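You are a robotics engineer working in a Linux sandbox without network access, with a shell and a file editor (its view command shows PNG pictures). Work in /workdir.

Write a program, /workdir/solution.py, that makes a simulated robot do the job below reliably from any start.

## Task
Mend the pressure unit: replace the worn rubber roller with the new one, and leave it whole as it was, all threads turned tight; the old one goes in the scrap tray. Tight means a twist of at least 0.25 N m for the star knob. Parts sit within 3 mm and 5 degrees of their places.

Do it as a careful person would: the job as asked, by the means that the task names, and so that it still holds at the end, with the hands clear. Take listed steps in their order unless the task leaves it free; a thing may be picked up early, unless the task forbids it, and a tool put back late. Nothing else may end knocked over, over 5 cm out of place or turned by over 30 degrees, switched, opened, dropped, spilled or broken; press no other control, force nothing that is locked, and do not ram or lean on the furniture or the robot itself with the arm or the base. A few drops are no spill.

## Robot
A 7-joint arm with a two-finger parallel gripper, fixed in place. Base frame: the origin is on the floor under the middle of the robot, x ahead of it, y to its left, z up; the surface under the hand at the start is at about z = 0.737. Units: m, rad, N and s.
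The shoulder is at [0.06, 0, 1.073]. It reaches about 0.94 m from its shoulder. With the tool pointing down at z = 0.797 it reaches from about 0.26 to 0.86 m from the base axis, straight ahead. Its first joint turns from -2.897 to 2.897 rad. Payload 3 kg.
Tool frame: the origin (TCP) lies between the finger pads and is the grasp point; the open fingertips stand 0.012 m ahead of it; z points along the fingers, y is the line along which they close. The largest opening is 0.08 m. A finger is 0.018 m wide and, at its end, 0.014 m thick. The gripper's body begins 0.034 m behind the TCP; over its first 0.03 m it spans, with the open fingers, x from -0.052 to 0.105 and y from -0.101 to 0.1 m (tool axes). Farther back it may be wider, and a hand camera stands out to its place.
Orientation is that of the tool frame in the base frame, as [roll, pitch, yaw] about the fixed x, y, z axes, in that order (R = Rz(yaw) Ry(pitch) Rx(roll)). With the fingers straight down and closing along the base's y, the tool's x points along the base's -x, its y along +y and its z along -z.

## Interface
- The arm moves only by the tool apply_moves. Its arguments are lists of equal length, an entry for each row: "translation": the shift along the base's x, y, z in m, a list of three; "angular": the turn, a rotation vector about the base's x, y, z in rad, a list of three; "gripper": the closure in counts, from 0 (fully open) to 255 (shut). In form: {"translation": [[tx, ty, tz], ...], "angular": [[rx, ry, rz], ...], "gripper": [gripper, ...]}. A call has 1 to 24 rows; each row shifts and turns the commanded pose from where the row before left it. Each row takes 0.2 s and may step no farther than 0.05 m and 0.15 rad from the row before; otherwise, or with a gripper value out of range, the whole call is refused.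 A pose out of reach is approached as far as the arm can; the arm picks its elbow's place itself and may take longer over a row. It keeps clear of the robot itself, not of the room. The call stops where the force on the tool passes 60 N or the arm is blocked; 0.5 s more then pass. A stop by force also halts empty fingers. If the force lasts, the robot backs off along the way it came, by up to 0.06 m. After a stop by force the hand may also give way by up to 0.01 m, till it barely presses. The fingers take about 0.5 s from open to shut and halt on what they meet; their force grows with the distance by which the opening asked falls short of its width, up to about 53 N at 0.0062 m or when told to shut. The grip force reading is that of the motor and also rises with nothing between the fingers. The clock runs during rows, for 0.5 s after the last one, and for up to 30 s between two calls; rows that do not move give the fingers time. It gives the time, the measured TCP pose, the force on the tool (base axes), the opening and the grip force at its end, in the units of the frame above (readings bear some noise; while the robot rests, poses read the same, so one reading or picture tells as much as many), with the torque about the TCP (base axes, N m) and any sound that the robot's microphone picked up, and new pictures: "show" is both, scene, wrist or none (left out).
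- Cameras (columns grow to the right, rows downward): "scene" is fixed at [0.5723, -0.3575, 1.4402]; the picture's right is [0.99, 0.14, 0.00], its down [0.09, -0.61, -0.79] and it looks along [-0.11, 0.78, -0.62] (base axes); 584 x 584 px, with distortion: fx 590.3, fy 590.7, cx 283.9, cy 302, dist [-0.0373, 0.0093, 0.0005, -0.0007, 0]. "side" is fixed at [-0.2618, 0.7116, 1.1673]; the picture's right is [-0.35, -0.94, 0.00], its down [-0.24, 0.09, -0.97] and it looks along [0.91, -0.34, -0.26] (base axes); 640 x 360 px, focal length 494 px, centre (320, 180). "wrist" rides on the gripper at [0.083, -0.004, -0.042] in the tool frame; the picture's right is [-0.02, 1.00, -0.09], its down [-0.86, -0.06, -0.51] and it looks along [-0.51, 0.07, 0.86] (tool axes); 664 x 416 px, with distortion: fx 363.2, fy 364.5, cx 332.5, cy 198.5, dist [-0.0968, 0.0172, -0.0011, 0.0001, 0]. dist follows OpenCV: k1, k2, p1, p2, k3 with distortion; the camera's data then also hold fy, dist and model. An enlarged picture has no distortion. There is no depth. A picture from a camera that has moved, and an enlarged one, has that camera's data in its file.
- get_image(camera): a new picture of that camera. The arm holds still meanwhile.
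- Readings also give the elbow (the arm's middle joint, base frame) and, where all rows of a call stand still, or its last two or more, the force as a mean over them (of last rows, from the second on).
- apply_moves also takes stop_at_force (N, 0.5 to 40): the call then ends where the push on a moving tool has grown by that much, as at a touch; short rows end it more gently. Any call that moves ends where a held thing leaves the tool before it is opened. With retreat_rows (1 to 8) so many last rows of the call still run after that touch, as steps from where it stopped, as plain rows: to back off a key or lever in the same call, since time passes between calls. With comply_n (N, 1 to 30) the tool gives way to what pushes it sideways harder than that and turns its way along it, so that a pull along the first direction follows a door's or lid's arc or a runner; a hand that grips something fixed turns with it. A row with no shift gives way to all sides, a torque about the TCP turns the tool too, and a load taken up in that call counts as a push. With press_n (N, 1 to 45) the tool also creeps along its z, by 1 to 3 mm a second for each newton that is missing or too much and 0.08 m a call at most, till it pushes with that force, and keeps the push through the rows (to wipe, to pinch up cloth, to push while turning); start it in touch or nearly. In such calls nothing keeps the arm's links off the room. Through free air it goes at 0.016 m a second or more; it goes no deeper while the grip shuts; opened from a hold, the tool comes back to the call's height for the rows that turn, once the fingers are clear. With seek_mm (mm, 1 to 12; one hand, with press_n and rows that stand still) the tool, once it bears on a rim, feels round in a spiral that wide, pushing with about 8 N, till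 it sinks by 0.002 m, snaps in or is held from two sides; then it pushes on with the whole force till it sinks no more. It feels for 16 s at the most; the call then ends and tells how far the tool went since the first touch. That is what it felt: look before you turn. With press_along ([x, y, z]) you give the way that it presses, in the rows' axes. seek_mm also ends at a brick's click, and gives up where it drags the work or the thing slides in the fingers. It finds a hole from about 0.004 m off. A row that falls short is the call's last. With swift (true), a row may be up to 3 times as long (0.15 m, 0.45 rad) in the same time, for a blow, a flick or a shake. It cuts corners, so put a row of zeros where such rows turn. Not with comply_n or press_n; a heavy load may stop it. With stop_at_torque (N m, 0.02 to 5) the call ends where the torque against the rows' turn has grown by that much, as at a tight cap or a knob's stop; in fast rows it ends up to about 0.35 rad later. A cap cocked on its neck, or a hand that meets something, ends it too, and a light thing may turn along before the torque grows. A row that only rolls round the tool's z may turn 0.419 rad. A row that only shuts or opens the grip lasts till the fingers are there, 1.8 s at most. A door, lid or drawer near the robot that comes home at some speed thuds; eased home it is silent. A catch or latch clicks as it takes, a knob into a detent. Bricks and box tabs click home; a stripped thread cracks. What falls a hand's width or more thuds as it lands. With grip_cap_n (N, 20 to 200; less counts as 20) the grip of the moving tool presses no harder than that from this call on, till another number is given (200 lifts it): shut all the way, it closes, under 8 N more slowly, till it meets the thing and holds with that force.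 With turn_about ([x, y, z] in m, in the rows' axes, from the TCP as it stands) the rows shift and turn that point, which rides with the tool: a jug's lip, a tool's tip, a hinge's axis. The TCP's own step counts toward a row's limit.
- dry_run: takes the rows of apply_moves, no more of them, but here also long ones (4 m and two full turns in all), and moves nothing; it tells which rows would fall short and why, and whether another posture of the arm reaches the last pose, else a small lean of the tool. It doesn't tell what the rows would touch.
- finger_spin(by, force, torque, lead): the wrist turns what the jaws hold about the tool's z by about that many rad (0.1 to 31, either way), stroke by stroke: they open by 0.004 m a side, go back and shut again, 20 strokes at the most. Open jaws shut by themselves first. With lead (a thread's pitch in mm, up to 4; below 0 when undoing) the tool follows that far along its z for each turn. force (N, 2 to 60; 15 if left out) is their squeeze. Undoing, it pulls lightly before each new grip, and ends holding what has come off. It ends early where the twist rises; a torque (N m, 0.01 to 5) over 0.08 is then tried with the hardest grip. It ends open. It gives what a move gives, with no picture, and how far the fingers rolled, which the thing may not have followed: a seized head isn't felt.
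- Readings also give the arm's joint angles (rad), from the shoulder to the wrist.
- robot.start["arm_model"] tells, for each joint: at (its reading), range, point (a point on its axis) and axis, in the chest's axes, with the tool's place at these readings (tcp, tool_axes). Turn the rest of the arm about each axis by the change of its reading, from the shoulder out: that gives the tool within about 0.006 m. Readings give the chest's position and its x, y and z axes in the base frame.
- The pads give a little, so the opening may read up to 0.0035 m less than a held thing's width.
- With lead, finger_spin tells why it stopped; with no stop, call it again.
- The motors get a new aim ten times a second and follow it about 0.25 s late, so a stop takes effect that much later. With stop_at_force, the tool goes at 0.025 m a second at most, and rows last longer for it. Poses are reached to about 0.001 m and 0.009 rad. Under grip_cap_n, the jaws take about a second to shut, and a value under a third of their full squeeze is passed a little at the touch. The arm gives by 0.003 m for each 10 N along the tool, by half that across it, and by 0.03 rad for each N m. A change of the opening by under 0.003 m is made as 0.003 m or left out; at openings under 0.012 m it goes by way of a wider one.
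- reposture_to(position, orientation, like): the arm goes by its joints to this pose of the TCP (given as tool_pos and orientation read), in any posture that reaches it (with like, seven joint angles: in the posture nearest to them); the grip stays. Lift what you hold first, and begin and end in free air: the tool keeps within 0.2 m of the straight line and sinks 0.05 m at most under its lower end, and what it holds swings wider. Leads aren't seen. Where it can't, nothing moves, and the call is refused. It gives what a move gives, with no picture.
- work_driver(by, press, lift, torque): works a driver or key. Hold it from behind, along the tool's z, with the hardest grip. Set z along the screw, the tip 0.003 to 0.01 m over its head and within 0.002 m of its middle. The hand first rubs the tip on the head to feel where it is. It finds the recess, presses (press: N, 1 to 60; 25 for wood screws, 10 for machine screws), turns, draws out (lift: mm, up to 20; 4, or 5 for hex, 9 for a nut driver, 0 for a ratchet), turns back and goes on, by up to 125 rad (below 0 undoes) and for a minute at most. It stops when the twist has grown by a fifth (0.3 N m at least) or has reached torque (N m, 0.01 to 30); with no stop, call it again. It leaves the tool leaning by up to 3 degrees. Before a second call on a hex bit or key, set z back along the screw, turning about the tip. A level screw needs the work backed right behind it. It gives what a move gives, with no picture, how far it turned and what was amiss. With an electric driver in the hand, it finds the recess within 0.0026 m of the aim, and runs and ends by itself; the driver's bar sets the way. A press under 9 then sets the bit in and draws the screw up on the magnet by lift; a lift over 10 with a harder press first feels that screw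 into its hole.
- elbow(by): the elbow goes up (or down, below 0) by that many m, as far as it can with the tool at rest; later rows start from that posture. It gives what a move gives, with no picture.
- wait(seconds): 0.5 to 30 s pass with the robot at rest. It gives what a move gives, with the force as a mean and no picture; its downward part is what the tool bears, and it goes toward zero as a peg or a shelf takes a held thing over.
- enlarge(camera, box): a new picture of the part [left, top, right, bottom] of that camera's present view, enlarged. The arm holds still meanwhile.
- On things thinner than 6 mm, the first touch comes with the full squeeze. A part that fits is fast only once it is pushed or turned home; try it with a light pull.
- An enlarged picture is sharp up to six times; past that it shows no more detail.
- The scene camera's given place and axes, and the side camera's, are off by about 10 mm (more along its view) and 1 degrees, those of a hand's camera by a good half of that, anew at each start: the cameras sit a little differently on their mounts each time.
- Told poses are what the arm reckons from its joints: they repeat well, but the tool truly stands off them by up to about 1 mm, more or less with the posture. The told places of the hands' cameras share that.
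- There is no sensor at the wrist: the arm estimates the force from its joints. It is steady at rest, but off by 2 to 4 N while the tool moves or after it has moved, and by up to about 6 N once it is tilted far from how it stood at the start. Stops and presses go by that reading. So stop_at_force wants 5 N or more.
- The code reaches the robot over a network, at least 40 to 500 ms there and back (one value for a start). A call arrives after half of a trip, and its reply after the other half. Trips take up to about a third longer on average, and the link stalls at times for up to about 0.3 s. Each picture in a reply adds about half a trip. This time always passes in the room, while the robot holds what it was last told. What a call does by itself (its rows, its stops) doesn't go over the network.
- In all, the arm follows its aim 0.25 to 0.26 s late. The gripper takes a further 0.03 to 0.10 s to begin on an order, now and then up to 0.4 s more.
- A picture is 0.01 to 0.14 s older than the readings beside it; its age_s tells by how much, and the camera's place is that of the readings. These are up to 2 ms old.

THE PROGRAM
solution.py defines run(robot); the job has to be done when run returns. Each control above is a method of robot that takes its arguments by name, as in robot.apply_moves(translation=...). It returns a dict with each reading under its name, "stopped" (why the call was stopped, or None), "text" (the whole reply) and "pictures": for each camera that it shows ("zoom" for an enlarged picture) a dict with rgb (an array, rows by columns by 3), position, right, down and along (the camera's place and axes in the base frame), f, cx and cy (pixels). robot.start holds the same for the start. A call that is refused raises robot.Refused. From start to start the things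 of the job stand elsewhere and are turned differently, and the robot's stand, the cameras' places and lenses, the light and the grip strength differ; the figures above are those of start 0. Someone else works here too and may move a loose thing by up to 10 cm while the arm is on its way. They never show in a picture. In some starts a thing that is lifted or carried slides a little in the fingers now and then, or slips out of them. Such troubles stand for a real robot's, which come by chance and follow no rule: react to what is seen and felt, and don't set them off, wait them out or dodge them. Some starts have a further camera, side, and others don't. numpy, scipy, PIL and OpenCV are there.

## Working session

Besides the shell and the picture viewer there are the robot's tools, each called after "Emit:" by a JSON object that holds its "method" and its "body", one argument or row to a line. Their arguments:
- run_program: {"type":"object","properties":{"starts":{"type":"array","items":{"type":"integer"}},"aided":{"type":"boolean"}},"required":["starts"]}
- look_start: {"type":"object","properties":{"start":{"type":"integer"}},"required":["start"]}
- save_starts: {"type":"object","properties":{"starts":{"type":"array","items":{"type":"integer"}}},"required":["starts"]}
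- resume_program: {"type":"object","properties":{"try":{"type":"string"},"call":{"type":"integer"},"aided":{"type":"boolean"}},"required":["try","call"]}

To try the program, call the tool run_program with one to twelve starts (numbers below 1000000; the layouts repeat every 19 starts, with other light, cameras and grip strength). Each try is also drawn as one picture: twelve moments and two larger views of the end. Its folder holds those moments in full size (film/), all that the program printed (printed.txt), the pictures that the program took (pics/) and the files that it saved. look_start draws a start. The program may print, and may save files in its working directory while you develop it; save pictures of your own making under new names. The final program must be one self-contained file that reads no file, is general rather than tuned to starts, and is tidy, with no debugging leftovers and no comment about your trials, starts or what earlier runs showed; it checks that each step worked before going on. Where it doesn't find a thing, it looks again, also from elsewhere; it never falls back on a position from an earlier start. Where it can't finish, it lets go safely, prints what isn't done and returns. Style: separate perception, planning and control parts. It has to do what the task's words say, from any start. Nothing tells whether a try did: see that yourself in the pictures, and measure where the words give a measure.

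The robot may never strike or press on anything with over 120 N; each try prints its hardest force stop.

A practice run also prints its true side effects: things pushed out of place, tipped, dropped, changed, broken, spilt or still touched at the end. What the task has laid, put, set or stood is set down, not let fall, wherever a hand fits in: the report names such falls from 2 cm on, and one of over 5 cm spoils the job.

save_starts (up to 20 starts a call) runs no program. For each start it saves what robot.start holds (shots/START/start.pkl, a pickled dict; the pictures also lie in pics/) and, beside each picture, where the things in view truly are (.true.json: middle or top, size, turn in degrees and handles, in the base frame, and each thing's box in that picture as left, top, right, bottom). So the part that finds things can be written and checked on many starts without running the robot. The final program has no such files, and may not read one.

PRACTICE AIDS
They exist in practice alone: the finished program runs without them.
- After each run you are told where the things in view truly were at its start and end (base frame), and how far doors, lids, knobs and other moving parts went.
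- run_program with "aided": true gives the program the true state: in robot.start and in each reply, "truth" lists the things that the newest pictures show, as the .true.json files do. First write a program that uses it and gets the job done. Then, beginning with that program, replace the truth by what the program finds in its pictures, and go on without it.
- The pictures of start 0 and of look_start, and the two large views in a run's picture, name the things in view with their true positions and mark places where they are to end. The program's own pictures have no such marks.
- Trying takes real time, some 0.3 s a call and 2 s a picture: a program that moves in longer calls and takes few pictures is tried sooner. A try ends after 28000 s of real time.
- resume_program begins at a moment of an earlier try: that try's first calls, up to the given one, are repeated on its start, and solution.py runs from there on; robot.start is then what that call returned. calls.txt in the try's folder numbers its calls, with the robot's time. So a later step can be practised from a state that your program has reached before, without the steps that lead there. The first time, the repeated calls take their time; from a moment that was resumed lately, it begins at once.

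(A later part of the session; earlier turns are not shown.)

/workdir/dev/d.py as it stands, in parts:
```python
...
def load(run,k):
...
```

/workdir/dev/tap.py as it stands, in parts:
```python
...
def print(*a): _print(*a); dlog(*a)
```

```bash
cd /workdir && cat src/a_head.py src/c_things.py src/e_world.py
```

```text
"""Mend the pressure unit: swap its worn rubber roller for the new one and build it up again.

The file has five parts: geometry, perception, planning, control and the job itself.
Things are found by fitting their outlines to the pictures of the wrist camera.
"""
from contextlib import suppress
from dataclasses import dataclass, replace
from functools import cached_property, lru_cache
from itertools import product

import cv2
import numpy as np
from scipy.optimize import least_squares
from scipy.spatial import ConvexHull
from scipy.spatial.transform import Rotation

MM = 0.001
X, Y, Z = np.eye(3)


class Trouble(Exception):
    """A step did not work out; it may be tried again after a new look."""


class Blocked(Trouble):
    """Something is in the way, so the things may not be where they are believed to be."""


# ====================================================================== the things
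# Nominal measures in mm; each shape has its origin in the middle of its foot and its length along x.

STUDS, STUD_TOP = (-98, 98), 100
AXLES, AXLE_TOP = (-52, 8, 56), 81
THREAD = 8
TRAY_RIM, TRAY_WALL = 30, 4

UNIT, TRAY, LEAFLET = "unit", "scrap tray", "leaflet"
KNOBS = ("first star knob", "second star knob")
GUARD, BRIDGE, COLLAR, WORN, NEW = "finger guard", "bridge plate", "collar", "worn roller", "new roller"


def base_shape(rubber_axle):
    shape = loft([rectangle(235.2, 96.7), rectangle(238, 99.5), rectangle(238, 99.5), rectangle(235.2, 96.7)],
                 [0, 1.4, 14.8, 16.2], spacing=4)
    for x in STUDS:
        shape += (cylinder(10, 16, 72, 0.8, 32) + cylinder(3.7, 72, STUD_TOP, 1.2, 20)).placed((x, 0, 0))
    for x in AXLES:
        shape += cylinder(5.9, 19, AXLE_TOP, 1.2, 20).placed((x, 0, 0))
        if x != rubber_axle:
            shape += cylinder(18, 19, 71, 1.0).placed((x, 0, 0))
    return shape


def knob_shape():
    count = 72
    star = (17.4 + 1.4 * np.cos(np.arange(count) * 12 * np.pi / count))[:, None] * circle(1, count)
    lobes = [[(tip + side) % count for tip in (12 * k, 12 * k + 36) for side in (-2, 0, 2)] for k in range(3)]
    head = loft([star, star, 0.79 * star], [16.7, 26.7, 29.7], creases=False, blocks=lobes + [slice(6, None, 12)])
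    return head + cylinder(9.8, 0, 16.7, count=32)


def guard_shape():
    section = np.array([[-23.5, 0], [-20.5, 0], [-20.5, 15], [20.5, 15], [20.5, 0], [23.5, 0], [23.5, 18], [-23.5, 18]])
    walls = [[0, 1, 2, 7], [2, 3, 6, 7], [3, 4, 5, 6]]
    channel = loft([section] * 2, [-115.5, 115.5], spacing=3, blocks=walls).placed(R=np.c_[Y, Z, X])
    return sum((bore(4.2, 15, 18, x) for x in STUDS), channel)


def bridge_shape():
    holes = [bore(3.85, 0, 12, x) for x in STUDS] + [bore(6.16, 0, 12, x) for x in AXLES]
    return sum(holes, box(226, 36, 0, 12, spacing=3))


def tray_shape(length, width):
    shape = box(length, width, 0, TRAY_WALL, spacing=5)
    for side in (-0.5, 0.5):
        shape += box(length, TRAY_WALL, 0, TRAY_RIM, spacing=5).placed((0, side * (width - TRAY_WALL), 0))
        shape += box(TRAY_WALL, width, 0, TRAY_RIM, spacing=5).placed((side * (length - TRAY_WALL), 0, 0))
    return shape


def leaflet_shape():
    return box(423, 2, 0, 300, spacing=6).placed(R=spin(-0.52 * X))


@dataclass(frozen=True)
class Part:
    """A part that can be taken off the unit."""
    shape: Shape
    colour: str
    width: float        # between the fingers
    grip: float         # height of the grasp over its foot
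    seat: float         # height of its foot over the table when it is fitted
    entry: float        # the same where it just meets the top of its pin
    symmetry: float     # the turn about its z after which it looks the same; 0 if it is round
    tips: tuple         # the rolls about its x in which it can also come to rest
    long: bool = False


ROLLER = cylinder(27, 0, 38, 1.0) + bore(11.1, 0, 38)
RING = cylinder(14, 0, 14, 1.0) + bore(13.1, 0, 14, count=36) + bore(7.1, 0, 14)
PARTS = {
    **dict.fromkeys(KNOBS, Part(knob_shape(), "dark", 37.6, 24.5, 86.6, STUD_TOP, np.pi / 3, (1.15, np.pi / 2, np.pi))),
    GUARD: Part(guard_shape(), "any", 47, 16, 69, STUD_TOP - 15, np.pi, (np.pi / 2, np.pi), long=True),
    BRIDGE: Part(bridge_shape(), "any", 36, 12, 72, STUD_TOP, 2 * np.pi, (np.pi / 2,), long=True),
    COLLAR: Part(RING, "any", 28, 14, 57, AXLE_TOP, 0, (np.pi / 2,)),
    WORN: Part(ROLLER, "dark", 54, 34, 19, AXLE_TOP, 0, (np.pi / 2,)),
    NEW: Part(ROLLER, "red", 54, 34, 19, AXLE_TOP, 0, (np.pi / 2,)),
}


def seat_place(name, rubber_axle):
    """Where the foot of a fitted part is in the unit's frame, in mm."""
    along = STUDS[KNOBS.index(name)] if name in KNOBS else 0 if PARTS[name].long else rubber_axle
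    return np.array([along, 0, PARTS[name].seat])


@lru_cache(maxsize=None)
def unit_shape(rubber_axle, fitted):
    """The unit with these parts on it. Knobs only take up room, as their turn and height vary."""
    shape = base_shape(rubber_axle)
    for name in sorted(fitted):
        part = PARTS[name].shape.placed(seat_place(name, rubber_axle))
        shape += Shape(blocks=part.blocks) if name in KNOBS else part
    return shape


def calibrate(views, sightings, unit):
    """The wrist camera's true seat and the unit's pose and size, from its sighting in each view."""
    ways = freedoms(0.02 * np.eye(3), [0.1 * Z], 0.05)
    leeway = np.array([0.01] * 3 + [0.02] * 3)

    def moved(mount, by):
        return mount @ Pose((leeway * by)[:3], spin((leeway * by)[3:]))

    def misses(x):
        mount, skin = moved(ORIGIN, x[5:]), changed(unit, ways @ x[:5]).skin[::20]
        errors = [x]
        for view, sighting in zip(views, sightings):
            pixels = view.project(sighting.skin[::20])
            errors.append((view.project(skin, view.told @ mount) - pixels)[view.frames(pixels)].ravel())
        return np.concatenate(errors)

    total = least_squares(misses, np.zeros(11), loss="soft_l1").x
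    unit, mount = changed(unit, ways @ total[:5]), moved(ORIGIN, total[5:])
    for reach in (6, 4, 3, 2, 2):
        for view in views:
            view.pose = view.told @ mount
        offsets, weights, by_body, by_camera = joint_equations(views, unit, (), reach)
        step = robust_step(np.c_[by_body @ ways, by_camera * leeway], offsets, weights, reach, total)
        unit, mount, total = changed(unit, ways @ step[:5]), moved(mount, step[5:]), total + step
    return mount, unit


def find_tray(view, table):
    """The blue tray, if it is in full view: its footprint is what its outline covers at foot and rim alike."""
    mask = cv2.morphologyEx(view.coloured("blue"), cv2.MORPH_OPEN, np.ones((3, 3)))
    mask = cv2.morphologyEx(mask, cv2.MORPH_CLOSE, np.ones((9, 9)))
    contours = cv2.findContours(mask, cv2.RETR_EXTERNAL, cv2.CHAIN_APPROX_SIMPLE)[0]
    for contour in sorted(contours, key=cv2.contourArea, reverse=True):
        if cv2.contourArea(contour) < 400 or not view.frames(contour[:, 0], margin=1).all():
            continue
        foot, rim = (cv2.convexHull((view.on_plane(contour[:, 0], z)[:, :2] / MM).astype(np.float32))
                     for z in (table, table + TRAY_RIM * MM))
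        area, print_ = cv2.intersectConvexConvex(foot, rim)
        if area > 0:
            middle, sides, degrees = cv2.minAreaRect(print_)
            if 75 < min(sides) and max(sides) < 220 and area > 0.85 * np.prod(sides):
                return Body(tray_shape(*sides), Pose(at_height(np.array(middle) * MM, table), spin(np.radians(degrees) * Z)))
    return None


def see_load(view, name, body, tool):
    """The held part as the picture shows it, or None. Between the pads it mostly sinks, but may also pivot."""
    ahead, across, down = tool.R.T
    axis = body.pose.R[:, 2]
    yaws, twist = (np.arange(3) * PARTS[name].symmetry / 3, 0.3) if name in KNOBS else ([0], 0.01)
    for play, pitches, enough in ((0.3 * MM, [0], 0.55), (4 * MM, [0, -0.15, 0.15, -0.3, 0.3], 0.65)):
        ways = freedoms([play * ahead, 2 * MM * across, 4 * MM * down], [0.03 * across, twist * axis])
        starts = [body.at(body.pose.turned(yaw * axis).turned(pitch * across, tool.p).shifted(sunk * down))
                  for sunk, pitch, yaw in product((0, 4 * MM, -4 * MM, 8 * MM), pitches, yaws)]
        quality, seen = ranked(view, [fit([view], start, ways, (), (16, 12, 8, 5, 3, 2)) for start in starts])[0]
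        if quality > enough:
            return seen
    return None


def bare_table(view, around):
    """The pixels of the smooth, unbroken surface on which most of the points `around` lie."""
    _, regions = cv2.connectedComponents(cv2.erode(1 - view.busy, np.ones((9, 9))))
    pixels = view.project(around)
    votes = np.bincount(view.read(regions, pixels[view.frames(pixels)]), minlength=2)[1:]
    return np.isin(regions, 1 + np.flatnonzero(votes > max(0.15 * votes.sum(), 5)))


class World:
    """What is known: where the things are, which parts are on the unit and where the table is bare."""

    SURE = 0.55

    def __init__(self):
        self.table = 0.74
        self.axle = AXLES[0]
        self.fitted = frozenset(PARTS) - {NEW}
        self.things = {}
        self.lost = set()
        self.bare_views = []

    @property
    def unit(self):
        return self.things[UNIT]

    @property
    def mm(self):
        """The true length of a nominal millimetre."""
        return MM * self.unit.scale

    def set_fitted(self, fitted):
        self.fitted = frozenset(fitted)
        self.things[UNIT] = replace(self.unit, shape=unit_shape(self.axle, self.fitted))

    def remove(self, name):
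        """Note that a part is neither on the unit nor on the table."""
        self.set_fitted(self.fitted - {name})
        self.things.pop(name, None)
        self.lost.discard(name)

    def add(self, name):
        """Note that a part is on the unit."""
        self.remove(name)
        self.set_fitted(self.fitted | {name})

    def lose(self, name, body):
        """Note that a part was last known as this body and has to be searched for."""
        self.remove(name)
        self.things[name] = body
        self.lost.add(name)

    def seated(self, name):
        seat = Pose(seat_place(name, self.axle) * self.mm, np.eye(3))
        return Body(PARTS[name].shape, self.unit.pose @ seat, self.unit.scale)

    def body(self, name):
        return self.seated(name) if name in self.fitted else self.things[name]

    def besides(self, name=None):
        """All bodies but this one."""
        things = dict(self.things)
        if name in self.fitted:
            things[UNIT] = replace(self.unit, shape=unit_shape(self.axle, self.fitted - {name}))
        return [body for other, body in things.items() if other != name]

    def spot_unit(self, view, near, radius):
        """The whole unit in a picture whose camera is only roughly known, either way round, or None."""
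        model = Body(unit_shape(self.axle, self.fitted), Pose(at_height(near, self.table), np.eye(3)), 0.96)
        found = search(view, model, radius, np.pi, ways=SLIDING_AND_SIZE)
        return found[0][1] if found and found[0][0] > self.SURE else None

    def read_build(self, views):
        """Settle which way round the unit stands and on which axle its rubber roller is."""
        def build(turn, axle):
            return Body(unit_shape(axle, self.fitted), self.unit.pose.turned(turn * Z), self.unit.scale)

        scores = {option: sum(support(view, build(*option)) for view in views) for option in product((0, np.pi), AXLES)}
        turn, self.axle = max(scores, key=scores.get)
        self.things[UNIT] = build(turn, self.axle)

    def note_bare(self, view):
        ring = [self.unit.pose.outward([x, side * 0.09, 0]) for x in np.arange(-0.3, 0.3, 0.01) for side in (-1, 1)]
        ring = np.array(ring)[view.sees(np.array(ring), self.besides())]
        self.bare_views.append((view, bare_table(view, ring)))

    def is_table(self, points):
        """Which points were seen as bare table or lie right by a thing that stands on it."""
        known = [body.distance(points) < 0.05 for body in self.besides(LEAFLET)]
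        for view, mask in self.bare_views:
            pixels = view.project(points)
            known.append(view.frames(pixels) & view.read(mask, pixels))
        return np.any(known, axis=0)

    def near_table(self, points):
        """Which points lie over the stretch of table that has been seen, or just beyond it."""
        grid = self.unit.pose.outward([(x, y, 0) for x in np.arange(-0.8, 0.8, 0.04) for y in np.arange(-0.5, 0.5, 0.04)])
        sides = ConvexHull(grid[self.is_table(grid), :2]).equations
        return (points[:, :2] @ sides[:, :2].T + sides[:, 2]).max(1) < 0.06

    def in_tray(self, name):
        if name not in self.things:
            return False
        tray = self.things[TRAY]
        limits = at_height(tray.shape.corners.max(0), TRAY_RIM * MM + 5 * MM)
        return bool(np.all(np.abs(tray.pose.inward(self.things[name].middle)) < limits))

    def convincing(self, name, view, quality, body, enough=SURE):
        colour = PARTS[name].colour if name in PARTS else "any"
        return quality > enough and colour_share(view, body, colour, self.besides(name)) > 0.4

    def follow(self, name, view):
        """Refine a thing's pose from where it is believed to be; tells whether it was there."""
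        before, others = self.things[name], self.besides(name)
        if name == TRAY:
            return colour_share(view, before, "blue", others) > 0.8
        fits = [fit([view], before.at(before.pose.turned(turn * Z)), FLOATING, others, reaches)
                for turn in ((0, np.pi) if name == BRIDGE else (0,)) for reaches in ((4, 3, 2), (14, 10, 6, 3, 2))]
        quality, found = ranked(view, fits, others)[0]
        there = self.convincing(name, view, quality, found, 0.42 if norm(found.middle - before.middle) < 3 * MM else self.SURE)
        if there:
            self.things[name] = found.resting_on(before.foot)
        return there

    def candidates(self, name, view, model, radius, symmetry, ways, admits):
        """Places where the picture may show this thing, lying like the model; as (support, body), the best first."""
        colour, others = PARTS[name].colour if name in PARTS else "any", self.besides(name)
        blur = np.ones((int(min(np.ptp(model.shape.corners[:, 1]), 0.06) / view.pixel_size(model.middle)) | 1,) * 2)
        mask = cv2.dilate(view.busy, blur) & cv2.morphologyEx(view.coloured(colour), cv2.MORPH_CLOSE, blur)
        found = search(view, model, radius, symmetry, others, ways,
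                       lambda middles: (view.read(mask, view.project(middles)) > 0) & admits(middles))
        return [entry for entry in found if visible_share(view, entry[1], others) > (0.4 if model.size > 0.05 else 0.6)]

    def seek(self, name, view, near, radius):
        """Search the picture for a thing that stands within `radius` of a place; tells whether it was found."""
        if name == TRAY:
            found = find_tray(view, self.table)
        else:
            before = self.things.get(name, self.unit)
            shape, symmetry = (before.shape, np.pi) if name == UNIT else (PARTS[name].shape, PARTS[name].symmetry)
            model = Body(shape, Pose(at_height(near, before.foot), spin(before.pose.yaw * Z)), self.unit.scale)
            found = next((body.resting_on(before.foot)
                          for quality, body in self.candidates(name, view, model, radius, symmetry, FLOATING, self.near_table)
                          if self.convincing(name, view, quality, body) and abs(body.foot - before.foot) < 4 * MM), None)
        if found:
            self.things[name] = found
        return found is not None

    def fallen_candidates(self, name, view, near, radius):
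        """Batches of places for a part that has fallen: on its pin, on the table or on other things, any side up."""
        part, others = PARTS[name], self.besides(name)

        def borne(middles):
            return np.min([other.distance(middles) for other in others], axis=0) < 0.015 + model.size / 2

        yield self.on_pin(name, view, TUMBLING)
        for tip, height in product((0, *part.tips), (0, 0.04, 0.085)):
            model = Body(part.shape, Pose(near, self.unit.pose.R @ spin(tip * X)), self.unit.scale).resting_on(self.table + height)
            symmetry = part.symmetry if tip % np.pi == 0 else 2 * np.pi
            yield self.candidates(name, view, model, radius, symmetry, TUMBLING, borne if height else self.near_table)

    def has_room(self, name, body):
        """Whether a part could be there: not sunk into the table or into other things."""
        depth = min(other.distance(body.skin).min() for other in self.besides(name))
        return body.foot > self.table - 5 * MM and depth > -3 * MM

    def seek_fallen(self, name, views, near, radius):
        """Search the latest picture for a part that lies anyhow, and confirm it in another; tells whether it was found.

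        A weak match is taken only once several pictures have shown no better one.
        """
        *earlier, view = views
        best, found = 0.9 - 0.1 * len(views), None
        for batch in self.fallen_candidates(name, view, near, radius):
            for (_, guess), second in product([entry for entry in batch[:2] if entry[0] > best - 0.2], earlier):
                quality, body = triangulate(view, second, guess, self.besides(name))
                if self.has_room(name, body) and self.convincing(name, view, quality, body, best):
                    best, found = quality, body
            if best > 0.75:
                break
        if found:
            standing = found.tilt * found.size < 4 * MM and found.foot < self.table + 2.5 * MM
            upright = found.at(Pose(at_height(found.middle, self.table), spin(found.pose.yaw * Z)))
            self.things[name] = upright if standing else found
        return found is not None

    def seek_leaflet(self, views, bearing):
        """Find the leaflet, which faces the robot from behind the unit, so that the hand can keep off it."""
        model = Body(leaflet_shape(), Pose(self.unit.pose.p + 0.2 * level(bearing), spin((bearing - np.pi / 2) * Z)))
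        found = [body for view in views for _, body in search(view, model, 0.35, 2.0, [self.unit])]
        scores = [np.mean([support(view, fit([view], body, SLIDING, [self.unit]), [self.unit]) for view in views])
                  for body in found]
        if found and max(scores) > self.SURE:
            self.things[LEAFLET] = found[int(np.argmax(scores))]

    def on_pin(self, name, view, ways):
        """Fits of a part at all heights on its pin, as (support, body), the best first."""
        part, seated, others = PARTS[name], self.seated(name), self.besides(name)
        heights = np.arange(0, part.entry - part.seat + 1, 4) * self.mm
        yaws = np.arange(3) * part.symmetry / 3 if name in KNOBS else [0]
        return ranked(view, [fit([view], seated.at(seated.pose.shifted(height * Z).turned(yaw * Z)), ways, others, (5, 3, 2))
                             for height, yaw in product(heights, yaws)], others)

    def height_on_pin(self, name, view):
        """How high above its seat the part is seen on its pin, or None if it isn't there."""
        ways = freedoms([0.2 * MM * X, 0.2 * MM * Y, 3 * MM * Z], [(0.002 if PARTS[name].long else 0.3) * Z])
        quality, found = self.on_pin(name, view, ways)[0]
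        return found.foot - self.seated(name).foot if self.convincing(name, view, quality, found, 0.45) else None
```

```bash
cd /workdir && cat src/b_geom.py; cat dev/mk.sh dev/tap.py dev/drop.py dev/xlib.py dev/x1.py dev/ed.py dev/lg.sh
```

```text
# ====================================================================== geometry

def spin(vector):
    return Rotation.from_rotvec(vector).as_matrix()


def spin_of(matrix):
    return Rotation.from_matrix(matrix).as_rotvec()


def norm(vector):
    return float(np.linalg.norm(vector))


def normalised(vectors):
    return vectors / np.maximum(np.linalg.norm(vectors, axis=-1, keepdims=True), 1e-12)


def wrap(angle, period=2 * np.pi):
    return (angle + period / 2) % period - period / 2


def heading(vector):
    return float(np.arctan2(vector[1], vector[0]))


def level(angle):
    return np.array([np.cos(angle), np.sin(angle), 0.0])


def at_height(point, z):
    return np.array([point[0], point[1], z])


def along_track(corners, shares):
    """The points at these shares of the way through the corners, and the way's length."""
    marks = np.r_[0, np.cumsum(np.linalg.norm(np.diff(corners, axis=0), axis=1))]
    return np.column_stack([np.interp(np.multiply(shares, marks[-1]), marks, values) for values in corners.T]), marks[-1]


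@dataclass(frozen=True, eq=False)
class Pose:
    """A frame: its origin p and its axes, the columns of R."""
    p: np.ndarray
    R: np.ndarray

    def __matmul__(self, other):
        return Pose(self.p + self.R @ other.p, self.R @ other.R)

    def inverse(self):
        return Pose(-self.R.T @ self.p, self.R.T)

    def outward(self, points):
        return np.asarray(points) @ self.R.T + self.p

    def inward(self, points):
        return (np.asarray(points) - self.p) @ self.R

    def shifted(self, by):
        return Pose(self.p + by, self.R)

    def lifted_to(self, z):
        return Pose(at_height(self.p, z), self.R)

    def turned(self, vector, about=None):
        about = self.p if about is None else about
        turn = spin(vector)
        return Pose(about + turn @ (self.p - about), turn @ self.R)

    @property
    def yaw(self):
        return heading(self.R[:, 0])


ORIGIN = Pose(np.zeros(3), np.eye(3))


class Shape:
    """Edge samples (point, tangent, the normals of both faces) and convex blocks that fill the solid.

    A sharp edge shows whenever one of its faces does, a smooth one only as a silhouette.
    """

    def __init__(self, edges=np.zeros((0, 4, 3)), sharp=np.zeros(0, bool), blocks=()):
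        self.edges, self.sharp, self.blocks = edges, sharp, list(blocks)

    def __add__(self, other):
        return Shape(np.concatenate([self.edges, other.edges]), np.concatenate([self.sharp, other.sharp]),
                     self.blocks + other.blocks)

    def placed(self, mm=(0, 0, 0), R=np.eye(3)):
        pose = Pose(np.array(mm) * MM, R)
        edges = self.edges @ R.T
        edges[:, 0] += pose.p
        return Shape(edges, self.sharp, [pose.outward(block) for block in self.blocks])

    @cached_property
    def planes(self):
        return [np.unique(ConvexHull(block).equations.round(6), axis=0) for block in self.blocks]

    @cached_property
    def corners(self):
        return np.concatenate(self.blocks)

    @cached_property
    def skin(self):
        """Points along the edges, thinned out to one in about 5 mm."""
        points = np.concatenate([self.corners, self.edges[:, 0]])
        points = points[np.argsort(-points[:, 2], kind="stable")]
        return points[np.unique(np.round(points / (5 * MM)), axis=0, return_index=True)[1]]


def loft(rings, heights, spacing=2.5, creases=True, blocks=None):
    """The solid through counter-clockwise rings at rising heights, all in mm."""
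    v = np.array([np.c_[ring, np.full(len(ring), z)] for ring, z in zip(rings, heights)], float) * MM
    ahead = np.roll(v, -1, axis=1)
    sides = normalised(np.cross(ahead[:-1] - v[:-1], v[1:] - v[:-1]))
    caps = np.tile(Z, (1, v.shape[1], 1))
    faces = np.concatenate([-caps, sides, caps])
    around = np.stack([v, ahead, faces[:-1], faces[1:]], 2).reshape(-1, 4, 3)
    upward = np.stack([v[:-1], v[1:], sides, np.roll(sides, 1, axis=1)], 2).reshape(-1, 4, 3)
    edges = []
    for a, b, n1, n2 in np.concatenate([around, upward]):
        count = max(1, round(norm(b - a) / (spacing * MM)))
        edges += [(a + (b - a) * (k + 0.5) / count, normalised(b - a), n1, n2) for k in range(count)]
    edges = np.array(edges)
    sharp = creases & (np.sum(edges[:, 2] * edges[:, 3], 1) < 0.5)
    groups = [slice(None, None, 2 if v.shape[1] > 20 else 1)] if blocks is None else blocks
    return Shape(edges, sharp, [v[:, group].reshape(-1, 3) for group in groups])


def circle(radius, count=48):
    angles = np.arange(count) * 2 * np.pi / count
    return np.c_[radius * np.cos(angles), radius * np.sin(angles)]


def rectangle(length, width):
    return np.array([[-1, -1], [1, -1], [1, 1], [-1, 1]]) * [length / 2, width / 2]


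def box(length, width, low, high, spacing=2.5):
    return loft([rectangle(length, width)] * 2, [low, high], spacing)


def cylinder(radius, low, high, chamfer=0.0, count=48):
    if not chamfer:
        return loft([circle(radius, count)] * 2, [low, high])
    radii = [radius - chamfer, radius, radius, radius - chamfer]
    return loft([circle(r, count) for r in radii], [low, low + chamfer, high - chamfer, high])


def ring_mark(radius, z, facing, count=20):
    """A circle drawn on a flat face, such as the rim of a hole."""
    ring = np.c_[circle(radius, count), np.zeros(count)]
    normals = np.tile(facing * Z, (count, 1))
    return Shape(np.stack([(ring + z * Z) * MM, normalised(np.cross(Z, ring)), normals, normals], 1), np.ones(count, bool))


def bore(radius, low, high, x=0.0, count=20):
    return (ring_mark(radius, low, -1, count) + ring_mark(radius, high, 1, count)).placed((x, 0, 0))


def block(x, y, z):
    """A box between these limits (mm) that only takes up room and shows no edges."""
    return Shape(blocks=[np.array([[a, b, c] for a in x for b in y for c in z]) * MM])


@dataclass(frozen=True, eq=False)
class Body:
    """A shape at a pose and scale."""
    shape: Shape
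    pose: Pose
    scale: float = 1.0

    def at(self, pose):
        return replace(self, pose=pose)

    @cached_property
    def corners(self):
        return self.pose.outward(self.shape.corners * self.scale)

    @property
    def top(self):
        return float(self.corners[:, 2].max())

    @property
    def foot(self):
        return float(self.corners[:, 2].min())

    @property
    def middle(self):
        corners = self.shape.corners
        return self.pose.outward((corners.min(0) + corners.max(0)) / 2 * self.scale)

    @property
    def size(self):
        return float(np.ptp(self.shape.corners, axis=0).max() * self.scale)

    @property
    def tilt(self):
        return float(np.arccos(np.clip(self.pose.R[2, 2], -1, 1)))

    @cached_property
    def skin(self):
        return self.pose.outward(self.shape.skin * self.scale)

    @cached_property
    def bounds(self):
        return self.corners.min(0), self.corners.max(0)

    def resting_on(self, z):
        return self.at(self.pose.shifted((z - self.foot) * Z))

    def outline(self, eye):
        """Points and tangents of the edges that face the eye."""
        edges = self.shape.edges
        sight = self.pose.inward(eye) / self.scale - edges[:, 0]
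        first, second = np.sum(sight * edges[:, 2], 1) > 0, np.sum(sight * edges[:, 3], 1) > 0
        shown = (first != second) | (first & self.shape.sharp)
        return self.pose.outward(edges[shown, 0] * self.scale), edges[shown, 1] @ self.pose.R.T

    def hides(self, points, eye):
        """Which points lie behind or inside this body, seen from the eye."""
        start = self.pose.inward(points) / self.scale
        ray = self.pose.inward(eye) / self.scale - start
        hidden = np.zeros(len(points), bool)
        for planes in self.shape.planes:
            out = start @ planes[:, :3].T + planes[:, 3] + 0.1 * MM
            rate = ray @ planes[:, :3].T
            cut = -out / np.where(np.abs(rate) < 1e-12, 1e-12, rate)
            enter = np.where(rate <= -1e-12, cut, 0).max(1).clip(0)
            leave = np.where(rate > -1e-12, cut, 1).min(1).clip(max=1)
            hidden |= enter < leave
        return hidden

    def distance(self, points):
        """About how far each point is from this body; below zero inside it."""
        local = self.pose.inward(points) / self.scale
        return self.scale * np.min([(local @ p[:, :3].T + p[:, 3]).max(1) for p in self.shape.planes], axis=0)

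    def gap(self, other, enough):
        """The clearance between two bodies, counted up to `enough`."""
        for first, second in ((self, other), (other, self)):
            low, high = first.bounds
            if np.any(second.bounds[0] > high + abs(enough)) or np.any(second.bounds[1] < low - abs(enough)):
                break
            near = np.all((second.skin > low - abs(enough)) & (second.skin < high + abs(enough)), axis=1)
            if near.any():
                enough = min(enough, float(first.distance(second.skin[near]).min()))
        return enough


#!/bin/bash
cd /workdir; cat src/*.py > solution.py; for f in "$@"; do cat dev/$f.py >> solution.py; done; python -m py_compile solution.py


# ---- development wrapper
import pickle as _pk, time as _tm, traceback as _tb
np.set_printoptions(precision=1,suppress=True,linewidth=200)
_LOG=[]; _S={'n':0,'pic':0,'truth':{}}
def dlog(*a): _LOG.append(' '.join(map(str,a)))
class Tap:
    def __init__(s,r): s.r=r; s.start=r.start; s.Refused=r.Refused
    def __getattr__(s,name):
        def call(**kw):
            r=getattr(s.r,name)(**kw); _S['n']+=1
            if 'tool_pos' in r:
                o={k:v for k,v in kw.items() if k not in('translation','angular','gripper')}
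                snd=[x for x in r['text'].split('\n') if 'sound' in x or 'heard' in x]
                dlog(f"  #{_S['n']} t{r['clock']:.0f} n{len(kw.get('gripper',[]))} d{np.sum(kw.get('translation',[[0]]),0)*1000} a{np.degrees(np.sum(kw.get('angular',[[0]]),0))} g{kw.get('gripper',[0])[0]} {o or ''} -> p{np.array(r['tool_pos'])*1000} y{np.degrees(r['orientation'][2]):.1f} F{np.array(r['ft_force'])} T{r['wrist_torque'][2]} w{r['gripper_width']*1000:.1f} q{r['joint angles'][6]:.2f}",(r['stopped'] or '')[:90],snd or '')
            if r.get('truth') is not None: _S['truth']=r['truth']
            return r
        return call
def _pack(b): return None if b is None else (b.pose.p,b.pose.R,b.scale,np.ptp(b.shape.corners,axis=0))
def _state(j):
    w=j.world
    return dict(table=w.table,axle=w.axle,fitted=w.fitted,things={k:_pack(b) for k,b in w.things.items()},holds=j.hand.holds,load=_pack(j.hand.load),
                mount=(j.mount.p,j.mount.R),tool=(j.arm.pose.p,j.arm.pose.R),width=j.arm.width,opening=j.arm.opening,truth=_S['truth'],n=_S['n'])
def _held_truth(j):
    T=_S['truth']; T=T.get('things',[]) if isinstance(T,dict) else T
    return [f"{t['name'][:10]} {j.arm.pose.inward(t['centre'])*1000} t{t.get('tilt')}" for t in T if j.hand.holds and 'centre' in t and norm(j.arm.pose.p-t['centre'])<0.04] or ''
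_picture=Arm.picture
def _pic(arm):
    p=_picture(arm); st=_state(_S['job']); st['pic']={**p,'rgb':cv2.imencode('.png',p['rgb'])[1]}
    _pk.dump(st,open(f"v{_S['pic']:03d}.pkl",'wb')); dlog(f"  v{_S['pic']}",_held_truth(_S['job'])); _S['pic']+=1
    return p
Arm.picture=_pic
_init=Job.__init__
def _ini(j,r): _init(j,r); _S['job']=j
Job.__init__=_ini
def _spy(cls,name,show):
    f=getattr(cls,name) if cls else globals()[name]
    def g(*a,**k):
        r=f(*a,**k); dlog('  *',name,show(r,*a)); return r
    if cls: setattr(cls,name,g)
    else: globals()[name]=g
def _b(b): return 'None' if b is None else f"{b.pose.p*1000} y{np.degrees(b.pose.yaw):.2f} t{np.degrees(b.tilt):.1f} s{b.scale:.3f}"
#_spy(None,'search',lambda r,*a:[(round(q,2),_b(b)) for q,b in r[:1]]+[round(q,2) for q,b in r[1:]])
_spy(None,'calibrate',lambda r,*a:f"{r[0].p*1000} {spin_of(r[0].R)*1000} {_b(r[1])} {[round(support(v,r[1]),2) for v in a[0]]}")
_spy(None,'see_load',lambda r,v,n,b,t:r and f"{support(v,r):.2f} {(r.pose.p-b.pose.p)@t.R*1000} {np.degrees(spin_of(r.pose.R@b.pose.R.T)@t.R)}")
_spy(None,'find_tray',lambda r,*a:_b(r)+(str(np.ptp(r.shape.corners,axis=0)*1000) if r else ''))
_spy(World,'read_build',lambda r,w,v:f"{w.axle} {_b(w.unit)} {r and [round(x,2) for x in r.values()]}")
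_spy(World,'convincing',lambda r,w,n,v,q,b,*e:f"{n} {r} q{q:.2f} c{colour_share(v,b,PARTS[n].colour if n in PARTS else 'any',w.besides(n)):.2f} {_b(b)}")
_spy(World,'seek_leaflet',lambda r,w,*a:f"{_b(w.things.get(LEAFLET))}")
_spy(World,'height_on_pin',lambda r,w,n,v:f"{n} {r and round(r*1000,2)}")
_spy(Job,'height_over',lambda r,j,z:f"{r*1000:.1f}")
_spy(World,'seek_fallen',lambda r,w,n,*a:f"{n} {r} {w.things[n].middle*1000} {_b(w.things[n])} TRUE {[(t['centre'],t['tilt']) for t in _S['truth'] if n.split()[-1] in t['name'] and 'steel' not in t['name'] and t['name'][:6]!='roller']}")
_persist=Job.persist
def _per(j,step,*a):
    dlog('==',step.__name__,*a,'call',_S['n'],'t',round(j.arm.reply['clock'])); _pk.dump(_state(j),open(f"state{_S['n']}.pkl",'wb')); return _persist(j,step,*a)
Job.persist=_per
_run=run
def run(robot):
    t=_tm.process_time()
    try: _run(Tap(robot))
    except Exception: print(_tb.format_exc()[-700:])
    finally:
        open('log.txt','w').write('\n'.join(_LOG)+'\n'); print('cpu',round(_tm.process_time()-t),'calls',_S['n'],'pics',_S['pic'])
_print=print
def print(*a): _print(*a); dlog(*a)

# ---- emulated drops for practice
_RATE=0.006
_get=Tap.__getattr__
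def _getd(s,name):
    call=_get(s,name)
    if name!='apply_moves': return call
    if 'rng' not in _S:
        _S['rng']=np.random.default_rng(int(s.start['pictures']['wrist']['rgb'].sum())); _S['on']=_S['rng'].random()<0.5; print('drops',_S['on'])
    def g(**kw):
        j=_S['job']; T=np.array(kw['translation'])
        if _S['on'] and j.hand.holds and j.arm.opening==0 and 'press_n' not in kw and _S.get("drops",0)<3:
            hit=np.flatnonzero((np.linalg.norm(T,axis=1)>0.002)&(_S['rng'].random(len(T))<_RATE))
            if len(hit):
                k=int(hit[0]); n=min(k+2,len(T)); _S['drops']=_S.get('drops',0)+1
                o=int(255*(1-(j.arm.width+0.006)/0.08))
                r=call(**{**kw,'translation':kw['translation'][:n],'angular':kw['angular'][:n],'gripper':[255]*k+[o]*(n-k)})
                dlog('DROP',j.hand.holds,j.world.unit.pose.inward(j.held.middle)*1000)
                r=call(translation=[[0,0,0.01]]*3+[[0,0,0]]*2,angular=[[0,0,0]]*5,gripper=[o]*3+[255]*2)
                return {**r,'stopped':'emulated slip'}
        return call(**kw)
    return g
Tap.__getattr__=_getd

# ---- experiment harness
def _restore(robot,run,f,n):
    s0=_pk.load(open('/workdir/shots/0/start.pkl','rb'))
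    robot.start={**s0,**robot.start,'pictures':s0['pictures']}
    j=Job(robot); D=f'/workdir/runs/{run}/'
    st=_pk.load(open(D+f,'rb')); w=j.world; w.table,w.axle,w.fitted=st['table'],st['axle'],st['fitted']; _S['n']=n
    for n,b in st['things'].items():
        sh=PARTS[n].shape if n in PARTS else unit_shape(w.axle,w.fitted) if n==UNIT else leaflet_shape() if n==LEAFLET else tray_shape(*(b[3][:2]/MM))
        w.things[n]=Body(sh,Pose(b[0],b[1]),b[2])
    j.mount=Pose(*st['mount']); j.arm.opening=st['opening']; _S['pic']=8
    for k in(7,6,0):
        s=_pk.load(open(D+f'v{k:03d}.pkl','rb')); v=View({**s['pic'],'rgb':cv2.imdecode(s['pic']['rgb'],1)},j.mount); w.note_bare(v)
    j.table_tone=v.middle_tone; j.hand.camera=Pose(*s['tool']).inverse()@v.pose
    return j
def _tr(*names): return [(t['name'][:8],t['centre'],t.get('tilt'),t.get('turn')) for t in _S['truth'] if any(n in t['name'] for n in names)]
def _run(robot):
    j=_restore(robot,'014_start34','v042.pkl',381); a=j.arm; w=j.world; n=KNOBS[1]
    st=_pk.load(open('/workdir/runs/014_start34/v042.pkl','rb')); j.hand.holds=n; j.hand.load=Body(PARTS[n].shape,Pose(*st['load'][:2]),st['load'][2])
    for k in range(8):
        j.sight_seat(n); stud=j.stroke_start(w.seated(n).pose.p,-1); off=(2+k//4*1.2)*MM*level(k*np.pi/2+k//4*0.8)
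        j.lower_onto_pin(n,stud.shifted(off-stud.R@j.hand.load.pose.p)); p0=(j.held.pose.p-stud.p)*1000; t0=a.reply['clock']
        if p0[2]>10: a.move(rest=2,press_n=8,seek_mm=4)
        print(k,off*1000,p0,(j.held.pose.p-stud.p)*1000,round(a.reply['clock']-t0,1),w.unit.pose.p*1000,(a.reply['stopped'] or '')[:60],[l[:110] for l in a.reply['text'].split('\n') if 'seek' in l or 'first touch' in l])
        a.rise(0.012,stride=0.004)
def sub(f,a,b):
    f='/workdir/'+f; s=open(f).read(); assert s.count(a)==1,(f,s.count(a),a[:60]); open(f,'w').write(s.replace(a,b))
def between(f,a,b,new):
    f='/workdir/'+f; s=open(f).read(); assert s.count(a)==1,(f,s.count(a),a); i=s.index(a); j=s.index(b,i+1) if b else len(s); open(f,'w').write(s[:i]+new+s[j:])
#!/bin/bash
# compact log printer
sed "s/  */ /g; s/\[ /[/g; s/ \]/]/g; s/-0\. /0 /g; s/-0\.\]/0]/g; s/\. / /g; s/\.\]/]/g; s/ d\[0 0 0\]//; s/ a\[0 0 0\]//; s/'stop_at_/s/; s/['{}:]//g; s/stopped in row/STOP/; s/show wrist//" | cut -c1-${1:-150}
```

```bash
cd /workdir && ls runs | tail -12 && cat dev/turns.py dev/creep.py && for d in runs/019_*; do echo $d; grep -E "a\[ ?-?0\. +-?0\. +-1\.7\]|^==" $d/log.txt | sed -E 's/^== (.*) call.*/\n\1:/; s/.* T(-?[0-9.]+) w.*/\1/' | tr '\n' ' ' | sed 's/.*refit first/first/; s/ refit second/\nsecond/; s/scrap worn.*//' ; echo; done
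```

```text
015_start23
016_start33
017_start33
018_start34
019_start11
019_start13
019_start14
019_start16
019_start17
019_start18
019_start22
019_start8
import re,glob,sys
for f in sorted(sum((glob.glob(f'/workdir/runs/{r}_*/log.txt') for r in sys.argv[1:]),[])):
    s=open(f).read(); sc=re.search(r'calibrate.* s(\d\.\d+)',s)
    for sec in s.split('\n==')[1:]:
        if 'star knob' not in sec.split('\n')[0]: continue
        fit='refit' in sec.split('\n')[0]
        q=None; tot=0; ev=[]
        for l in sec.split('\n'):
            m=re.search(r' T(-?[\d.]+) w[\d.]+ q(-?[\d.]+)',l)
            if 'height_on_pin' in l: ev.append('h'+l.split()[-1])
            if not m: continue
            q2=float(m[2]); a=re.search(r' a\[(.*?)\]',l)[1].split()
            if q is not None and 'g255' in l and ('stop_at_torque' in l or (' n1 ' in l and abs(float(a[-1]))>1)): tot+=(q2-q)/6.283*1.25
            if 'stop_at_torque' in l and 'stopped' in l: ev.append(f'STOP{tot:.2f}')
            q=q2
        if fit: print(f.split('/')[-2],sc[1],f'{tot:.2f}',*ev)
import re,glob,sys,numpy as np
for f in sorted(sum((glob.glob(f'/workdir/runs/{r}_*/log.txt') for r in sys.argv[1:]),[])):
    last=None; out=[]; hs=[]; pe=[]
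    for l in open(f):
        if l.startswith('=='): step=''.join(w[:3] for w in l.split()[1:3]); n=0
        m=re.search(r'convincing unit True .*\[(.*?)\] y(\S+)',l)
        if 'height_on_pin' in l and 'knob' in l: hs.append(l.split()[-1])
        if 'height_over' in l and step.startswith('ref') and float(l.split()[-1])>2.5: pe.append(step[3:]+l.split()[-1])
        if m:
            p=np.array(m[1].split(),float); y=float(m[2]); n+=1
            if last and (np.linalg.norm((p-last[0])[:2])>2.5 or abs(y-last[1])>1): out.append(f'{step}{n}:{np.linalg.norm((p-last[0])[:2]):.0f}mm/{y-last[1]:.1f}')
            last=p,y
    print(f.split('/')[-2],*out,'| h',*hs,'| high',*pe)
runs/019_start11
first star knob: 0.53 0.69 0.64 
second star knob: 0.13 0.11 -0.06 0.15 0.32 0.32 0.24 0.37 0.11 0.21 0.44 0.41 0.35 0.43 0.56 0.6  
runs/019_start13
first star knob: 0.23 0.16 0.46 0.47 0.65 0.56 
second star knob: 0.22 0.3 0.37 0.24 0.4 0.34 0.07 0.49 0.38 0.72 0.58  
runs/019_start14
first star knob: -0.09 0.39 -0.1 0.52 -0.12 0.52 -0.13 0.23 0.68 0.69 0.59 
second star knob: -0.23 0.41 0.38 -0.26 0.6 -0.36 -0.4 0.74 0.09 0.82 0.87  
runs/019_start16
first star knob: 0.2 0.26 0.26 0.38 0.29 0.1 0.33 0.12 0.3 0.52 0.45 0.56 
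second star knob: 0.28 0.17 0.16 0.16 0.49 0.23 0.46 0.62 0.69  
runs/019_start17
 survey:  set_aside first star knob:  set_aside second star knob:  set_aside finger guard:  set_aside bridge plate: 
runs/019_start18
first star knob: 0.28 0.27 0.42 0.49 0.24 0.08 0.32 0.1 0.07 0.34 0.24 0.43 0.64 0.54 
second star knob: -0.17 0.28 0.52 -0.05 0.24 0.03 0.38 0.32 0.55 0.65  
runs/019_start22
first star knob: 0.27 0.32 0.55 0.61 0.18 0.52 
second star knob: -0.48 -0.28 0.51 0.43 0.47 0.59  
runs/019_start8
first star knob: 0.42 -0.08 0.18 -0.08 0.17 -0.04 0.11 0.5 0.44 0.16 0.18 0.06 0.9 0.23 0.95 
second star knob: -0.04 -0.2 -0.23 0.16 0.05 0.4 0.25 -0.29 0.16 0.41 -0.24 -0.36 0.07 0.77 -0.26 0.3 0.58 -0.27 0.73 0.7 0.41 0.98  
```

```bash
cd /workdir && ls runs/019_start8 | grep -v pkl; python - <<'E'
import pickle,glob
f=sorted(glob.glob('runs/019_start8/v*.pkl'))[-2]
s=pickle.load(open(f,'rb'))
for t in s['truth']: print(t)
E
awk '/== refit second/,/== scrap worn roller call [0-9]+ t [0-9]+$/' runs/019_start8/log.txt | tail -50 | bash dev/lg.sh 140
```

```text
calls.txt
film
film.png
log.txt
pics
printed.txt
solution.py
{'name': 'new roller', 'centre': [0.121, 0.556, 0.769], 'size': [0.051, 0.051, 0.036], 'yaw': 44.0, 'tilt': 0, 'foot_top_z': [0.751, 0.787]}
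{'name': 'steel roller', 'centre': [0.178, 0.549, 0.776], 'size': [0.034, 0.034, 0.049], 'yaw': -7.0, 'tilt': 0, 'foot_top_z': [0.751, 0.8]}
{'name': 'steel roller', 'centre': [0.223, 0.543, 0.776], 'size': [0.034, 0.034, 0.049], 'yaw': -7.0, 'tilt': 0, 'foot_top_z': [0.751, 0.8]}
{'name': 'bridge plate', 'centre': [0.171, 0.549, 0.807], 'size': [0.214, 0.034, 0.011], 'yaw': -7.0, 'tilt': 0, 'foot_top_z': [0.801, 0.812]}
{'name': 'finger guard', 'centre': [0.17, 0.549, 0.807], 'size': [0.219, 0.044, 0.017], 'yaw': -7.0, 'tilt': 0, 'foot_top_z': [0.798, 0.815]}
{'name': 'star knob', 'centre': [0.078, 0.561, 0.829], 'size': [0.036, 0.036, 0.027], 'yaw': 112.0, 'tilt': 0, 'foot_top_z': [0.815, 0.843]}
{'name': 'star knob', 'centre': [0.262, 0.538, 0.829], 'size': [0.036, 0.036, 0.027], 'yaw': -8.0, 'tilt': 0, 'foot_top_z': [0.815, 0.843]}
{'name': 'worn rubber roller', 'centre': [0.523, 0.489, 0.755], 'size': [0.051, 0.051, 0.036], 'yaw': 38.0, 'tilt': 0, 'foot_top_z': [0.737, 0.773]}
{'name': 'scrap', 'top': [0.522, 0.495, 0.737], 'size': [0.131, 0.1], 'yaw': -7.0}
{'name': 'roller base', 'centre': [0.17, 0.549, 0.78], 'size': [0.227, 0.095, 0.095], 'yaw': -7.0, 'tilt': 0, 'foot_top_z': [0.733, 0.828]}
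{'name': 'roller leaflet', 'centre': [0.22, 0.755, 0.866], 'size': [0.42, 0.193, 0.265], 'yaw': -9.0, 'tilt': 0, 'foot_top_z': [0.733, 0.998]}
{'name': 'scrap tray', 'centre': [0.522, 0.495, 0.749], 'size': [0.137, 0.106, 0.032], 'yaw': -7.0, 'tilt': 0, 'foot_top_z': [0.733, 0.765]}
 #430 t796 n13 d[0 0 -0.1] a[0 0 -42.1] g255 storque 0.35 -> p[261.2 533.7 837.4] y174.1 F[-2.4 -4.9 15.7] T0.01 w34.4 q1.24 
 #431 t797 n3 d[0 0 5.3] g103 -> p[261.1 533.4 836.3] y173.8 F[0.8 -0.6 0.6] T0.0 w47.4 q1.25 
 #432 t800 n11 a[-0.4 -0.5 240.6] g103 -> p[260.3 533.7 837.1] y55.0 F[0.4 -1.8 0.4] T0.05 w47.4 q-2.53 
 #433 t801 n2 g255 -> p[260.7 533.4 836.9] y54.6 F[0.7 -1.7 0.3] T0.09 w34.4 q-2.52 
 #434 t802 n1 d[0 0 -5] g255 -> p[260.7 533.4 836.9] y54.6 F[-0.7 -5.8 11.9] T0.06 w34.4 q-2.52 
 #435 t807 n24 d[0 0 -0.3] a[0 0 -81.4] g255 storque 0.35 -> p[260.6 533.8 836.5] y-26.8 F[-2.6 -6.1 11.8] T0.06 w34.4 q-1.26 
 #436 t813 n24 d[0 0 -0.3] a[0 0 -81.4] g255 storque 0.35 -> p[261.1 534 836.2] y-108.2 F[-0.9 -4.1 10.3] T-0.03 w34.4 q0.02 
 #437 t818 n23 d[0 0 -0.3] a[0 0 -78] g255 storque 0.35 -> p[261.2 533.8 835.8] y173.8 F[-0.2 -5.6 9.8] T0.01 w34.4 q1.24 
 #438 t820 n3 d[0 0 4.5] g103 -> p[260.2 533.7 836.1] y173.7 F[0.9 -0.1 0.5] T0.01 w47.4 q1.24 
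 #439 t822 n11 a[0.4 -0.4 240.6] g103 -> p[261.4 533.9 836.7] y54.9 F[-1.3 -2 2.9] T-0.07 w47.4 q-2.54 
 #440 t823 n1 d[0.3 0 1.5] a[-0.1 -0.1 0] g103 -> p[261 534 838] y54.4 F[-1.9 -1.7 1.8] T-0.09 w47.4 q-2.53 
 #441 t825 n2 g255 -> p[261 534 838] y54.4 F[-2.1 -1.4 1.9] T-0.08 w34.4 q-2.53 
 #442 t825 n1 d[0 0 -6.7] g255 -> p[261 534 837.9] y54.4 F[-3.7 -6.7 16] T-0.07 w34.4 q-2.53 
 #443 t831 n24 d[0 0 -0.3] a[0 0 -82.4] g255 storque 0.35 -> p[261.1 534.1 837.6] y-27.6 F[-1.2 -7.3 14] T-0.05 w34.4 q-1.25 
 #444 t836 n23 d[0 0 -0.3] a[0 0 -79] g255 storque 0.35 -> p[261.4 534.9 837.1] y-78.3 F[-0.4 -3.4 3.3] T0.03 w34.4 q-0.47 STOP 16 the torqu
 #445 t836 n1 d[0 0 -6] g255 -> p[261.7 535.6 837.1] y-78.2 F[1.9 -1.4 8] T-0.13 w34.4 q-0.47 
 #446 t837 n1 a[0 0 -1.7] g255 -> p[262 536.1 837.1] y-79.5 F[-0.2 -2.5 8.7] T-0.04 w34.4 q-0.46 
 #447 t838 n1 a[0 0 -1.7] g255 -> p[262.4 536.4 837.2] y-81.2 F[0.6 -1.3 8.3] T-0.2 w34.4 q-0.43 
 #448 t839 n1 a[0 0 -1.7] g255 -> p[262.3 536.5 837] y-82.8 F[1.5 -1 8.4] T-0.23 w34.4 q-0.40 
 #449 t840 n1 a[0 0 -1.7] g255 -> p[262.2 536.5 836.9] y-84.8 F[-1.6 1.3 12.1] T0.16 w34.4 q-0.37 
 #450 t841 n1 a[0 0 -1.7] g255 -> p[262.1 536.5 836.7] y-86.2 F[-2.1 -1 12.6] T0.05 w34.4 q-0.35 
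 #451 t841 n1 a[0 0 -1.7] g255 -> p[261.9 536.5 836.2] y-88.1 F[-3.3 -1.7 12.1] T0.4 w34.0 q-0.32 
 #452 t842 n1 a[0 0 -1.7] g255 -> p[261.8 536.5 836] y-89.6 F[2.7 0.1 10.1] T0.25 w34.4 q-0.29 
 #453 t843 n1 a[0 0 -1.7] g255 -> p[261.8 536.5 835.8] y-91.3 F[-0.1 0.1 5.7] T-0.29 w34.4 q-0.27 
 #454 t844 n1 a[0 0 -1.7] g255 -> p[262 536.7 835.7] y-93.2 F[-5 -1.9 10.8] T0.16 w34.4 q-0.23 
 #455 t845 n1 a[0 0 -1.7] g255 -> p[262.1 536.6 835.4] y-94.6 F[2.2 0.3 10.4] T0.41 w34.4 q-0.21 
 #456 t846 n1 a[0 0 -1.7] g255 -> p[262 536.6 835.1] y-96.4 F[2.3 -2.4 4.5] T-0.24 w34.4 q-0.18 
 #457 t847 n1 d[0 0 -0.2] g255 -> p[261.8 536.4 834.8] y-96.7 F[-1.4 -0.2 10.5] T0.56 w34.4 q-0.18 
 #458 t848 n13 d[0 0 -0.2] a[0 0 -44.4] g255 storque 0.35 -> p[261.9 536.2 834.8] y-97.8 F[1.6 -1.4 0.2] T-0.07 w34.4 q-0.16 STOP 2 the torq
 #459 t848 n1 d[0 0 -6] g255 -> p[261.9 536.8 834.7] y-97.2 F[-0.8 -4 10.8] T-0.52 w34.4 q-0.17 
 #460 t849 n1 a[0 0 -1.7] g255 -> p[262 537.4 834.7] y-98.4 F[0.7 -3 11] T-0.36 w34.4 q-0.15 
 #461 t850 n1 a[0 0 -1.7] g255 -> p[262 537.8 834.7] y-99.8 F[-5.3 -1.3 13.5] T0.07 w34.4 q-0.13 
 #462 t851 n1 a[0 0 -1.7] g255 -> p[262.2 537.8 834.9] y-101.7 F[-1.2 -1.5 10.3] T0.77 w34.4 q-0.10 
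 #463 t852 n1 a[0 0 -1.7] g255 -> p[262.3 537.8 834.9] y-103.4 F[-0.5 -1.5 11] T-0.26 w34.4 q-0.07 
 #464 t853 n1 a[0 0 -1.7] g255 -> p[262.3 537.6 834.9] y-105.1 F[-2.2 -1.3 11.4] T0.3 w34.4 q-0.05 
 #465 t854 n1 a[0 0 -1.7] g255 -> p[262.2 537.6 834.9] y-106.7 F[2.8 -3.2 12.7] T0.58 w34.4 q-0.02 
 #466 t854 n1 a[0 0 -1.7] g255 -> p[262.2 537.8 834.9] y-108.2 F[-0.1 -4.2 15] T-0.27 w34.4 q0.01 
 #467 t855 n1 a[0 0 -1.7] g255 -> p[262.2 537.7 834.9] y-109.9 F[-0.9 -0.7 11.4] T0.73 w34.4 q0.03 
 #468 t856 n1 a[0 0 -1.7] g255 -> p[262.1 537.7 834.9] y-111.6 F[2.7 -5.5 14.3] T0.7 w34.4 q0.06 
 #469 t857 n1 a[0 0 -1.7] g255 -> p[262.2 537.5 834.9] y-113.4 F[-2.5 -0.8 12.1] T0.41 w34.4 q0.09 
 #470 t858 n1 a[0 0 -1.7] g255 -> p[262.3 537.7 834.9] y-115.0 F[-2.1 -1.3 9.1] T0.98 w34.4 q0.11 
 #471 t859 n3 d[0 0 6.1] g103 -> p[261.3 536.3 834.5] y-116.3 F[-0.3 -0.8 2.9] T0.03 w47.4 q0.13 
 #472 t860 n2 d[0 0 40] g103 -> p[261.4 536.1 874.6] y-116.3 F[0 -1.3 0.8] T0.01 w47.4 q0.13 
 #473 t861 n2 d[-1 -2.7 7.5] a[-0.7 0.3 6.1] g103 -> p[260.4 533.8 881.9] y-109.8 F[-0.3 -0.9 1] T-0.13 w47.4 q0.02 
 #474 t862 n1 g103  -> p[260.4 533.7 881.8] y-109.9 F[-0.4 -0.8 1.1] T-0.1 w47.4 q0.02 
 v42 
 * convincing unit True q0.69 c1.00 [170.6 547.9 731.9] y-6.87 t0.0 s0.945
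 * convincing second star knob True q0.93 c0.88 [262.5 536.8 814.1] y-7.99 t0.0 s0.945
 * height_on_pin second star knob -0.25
== scrap worn roller call 474 t 862
```

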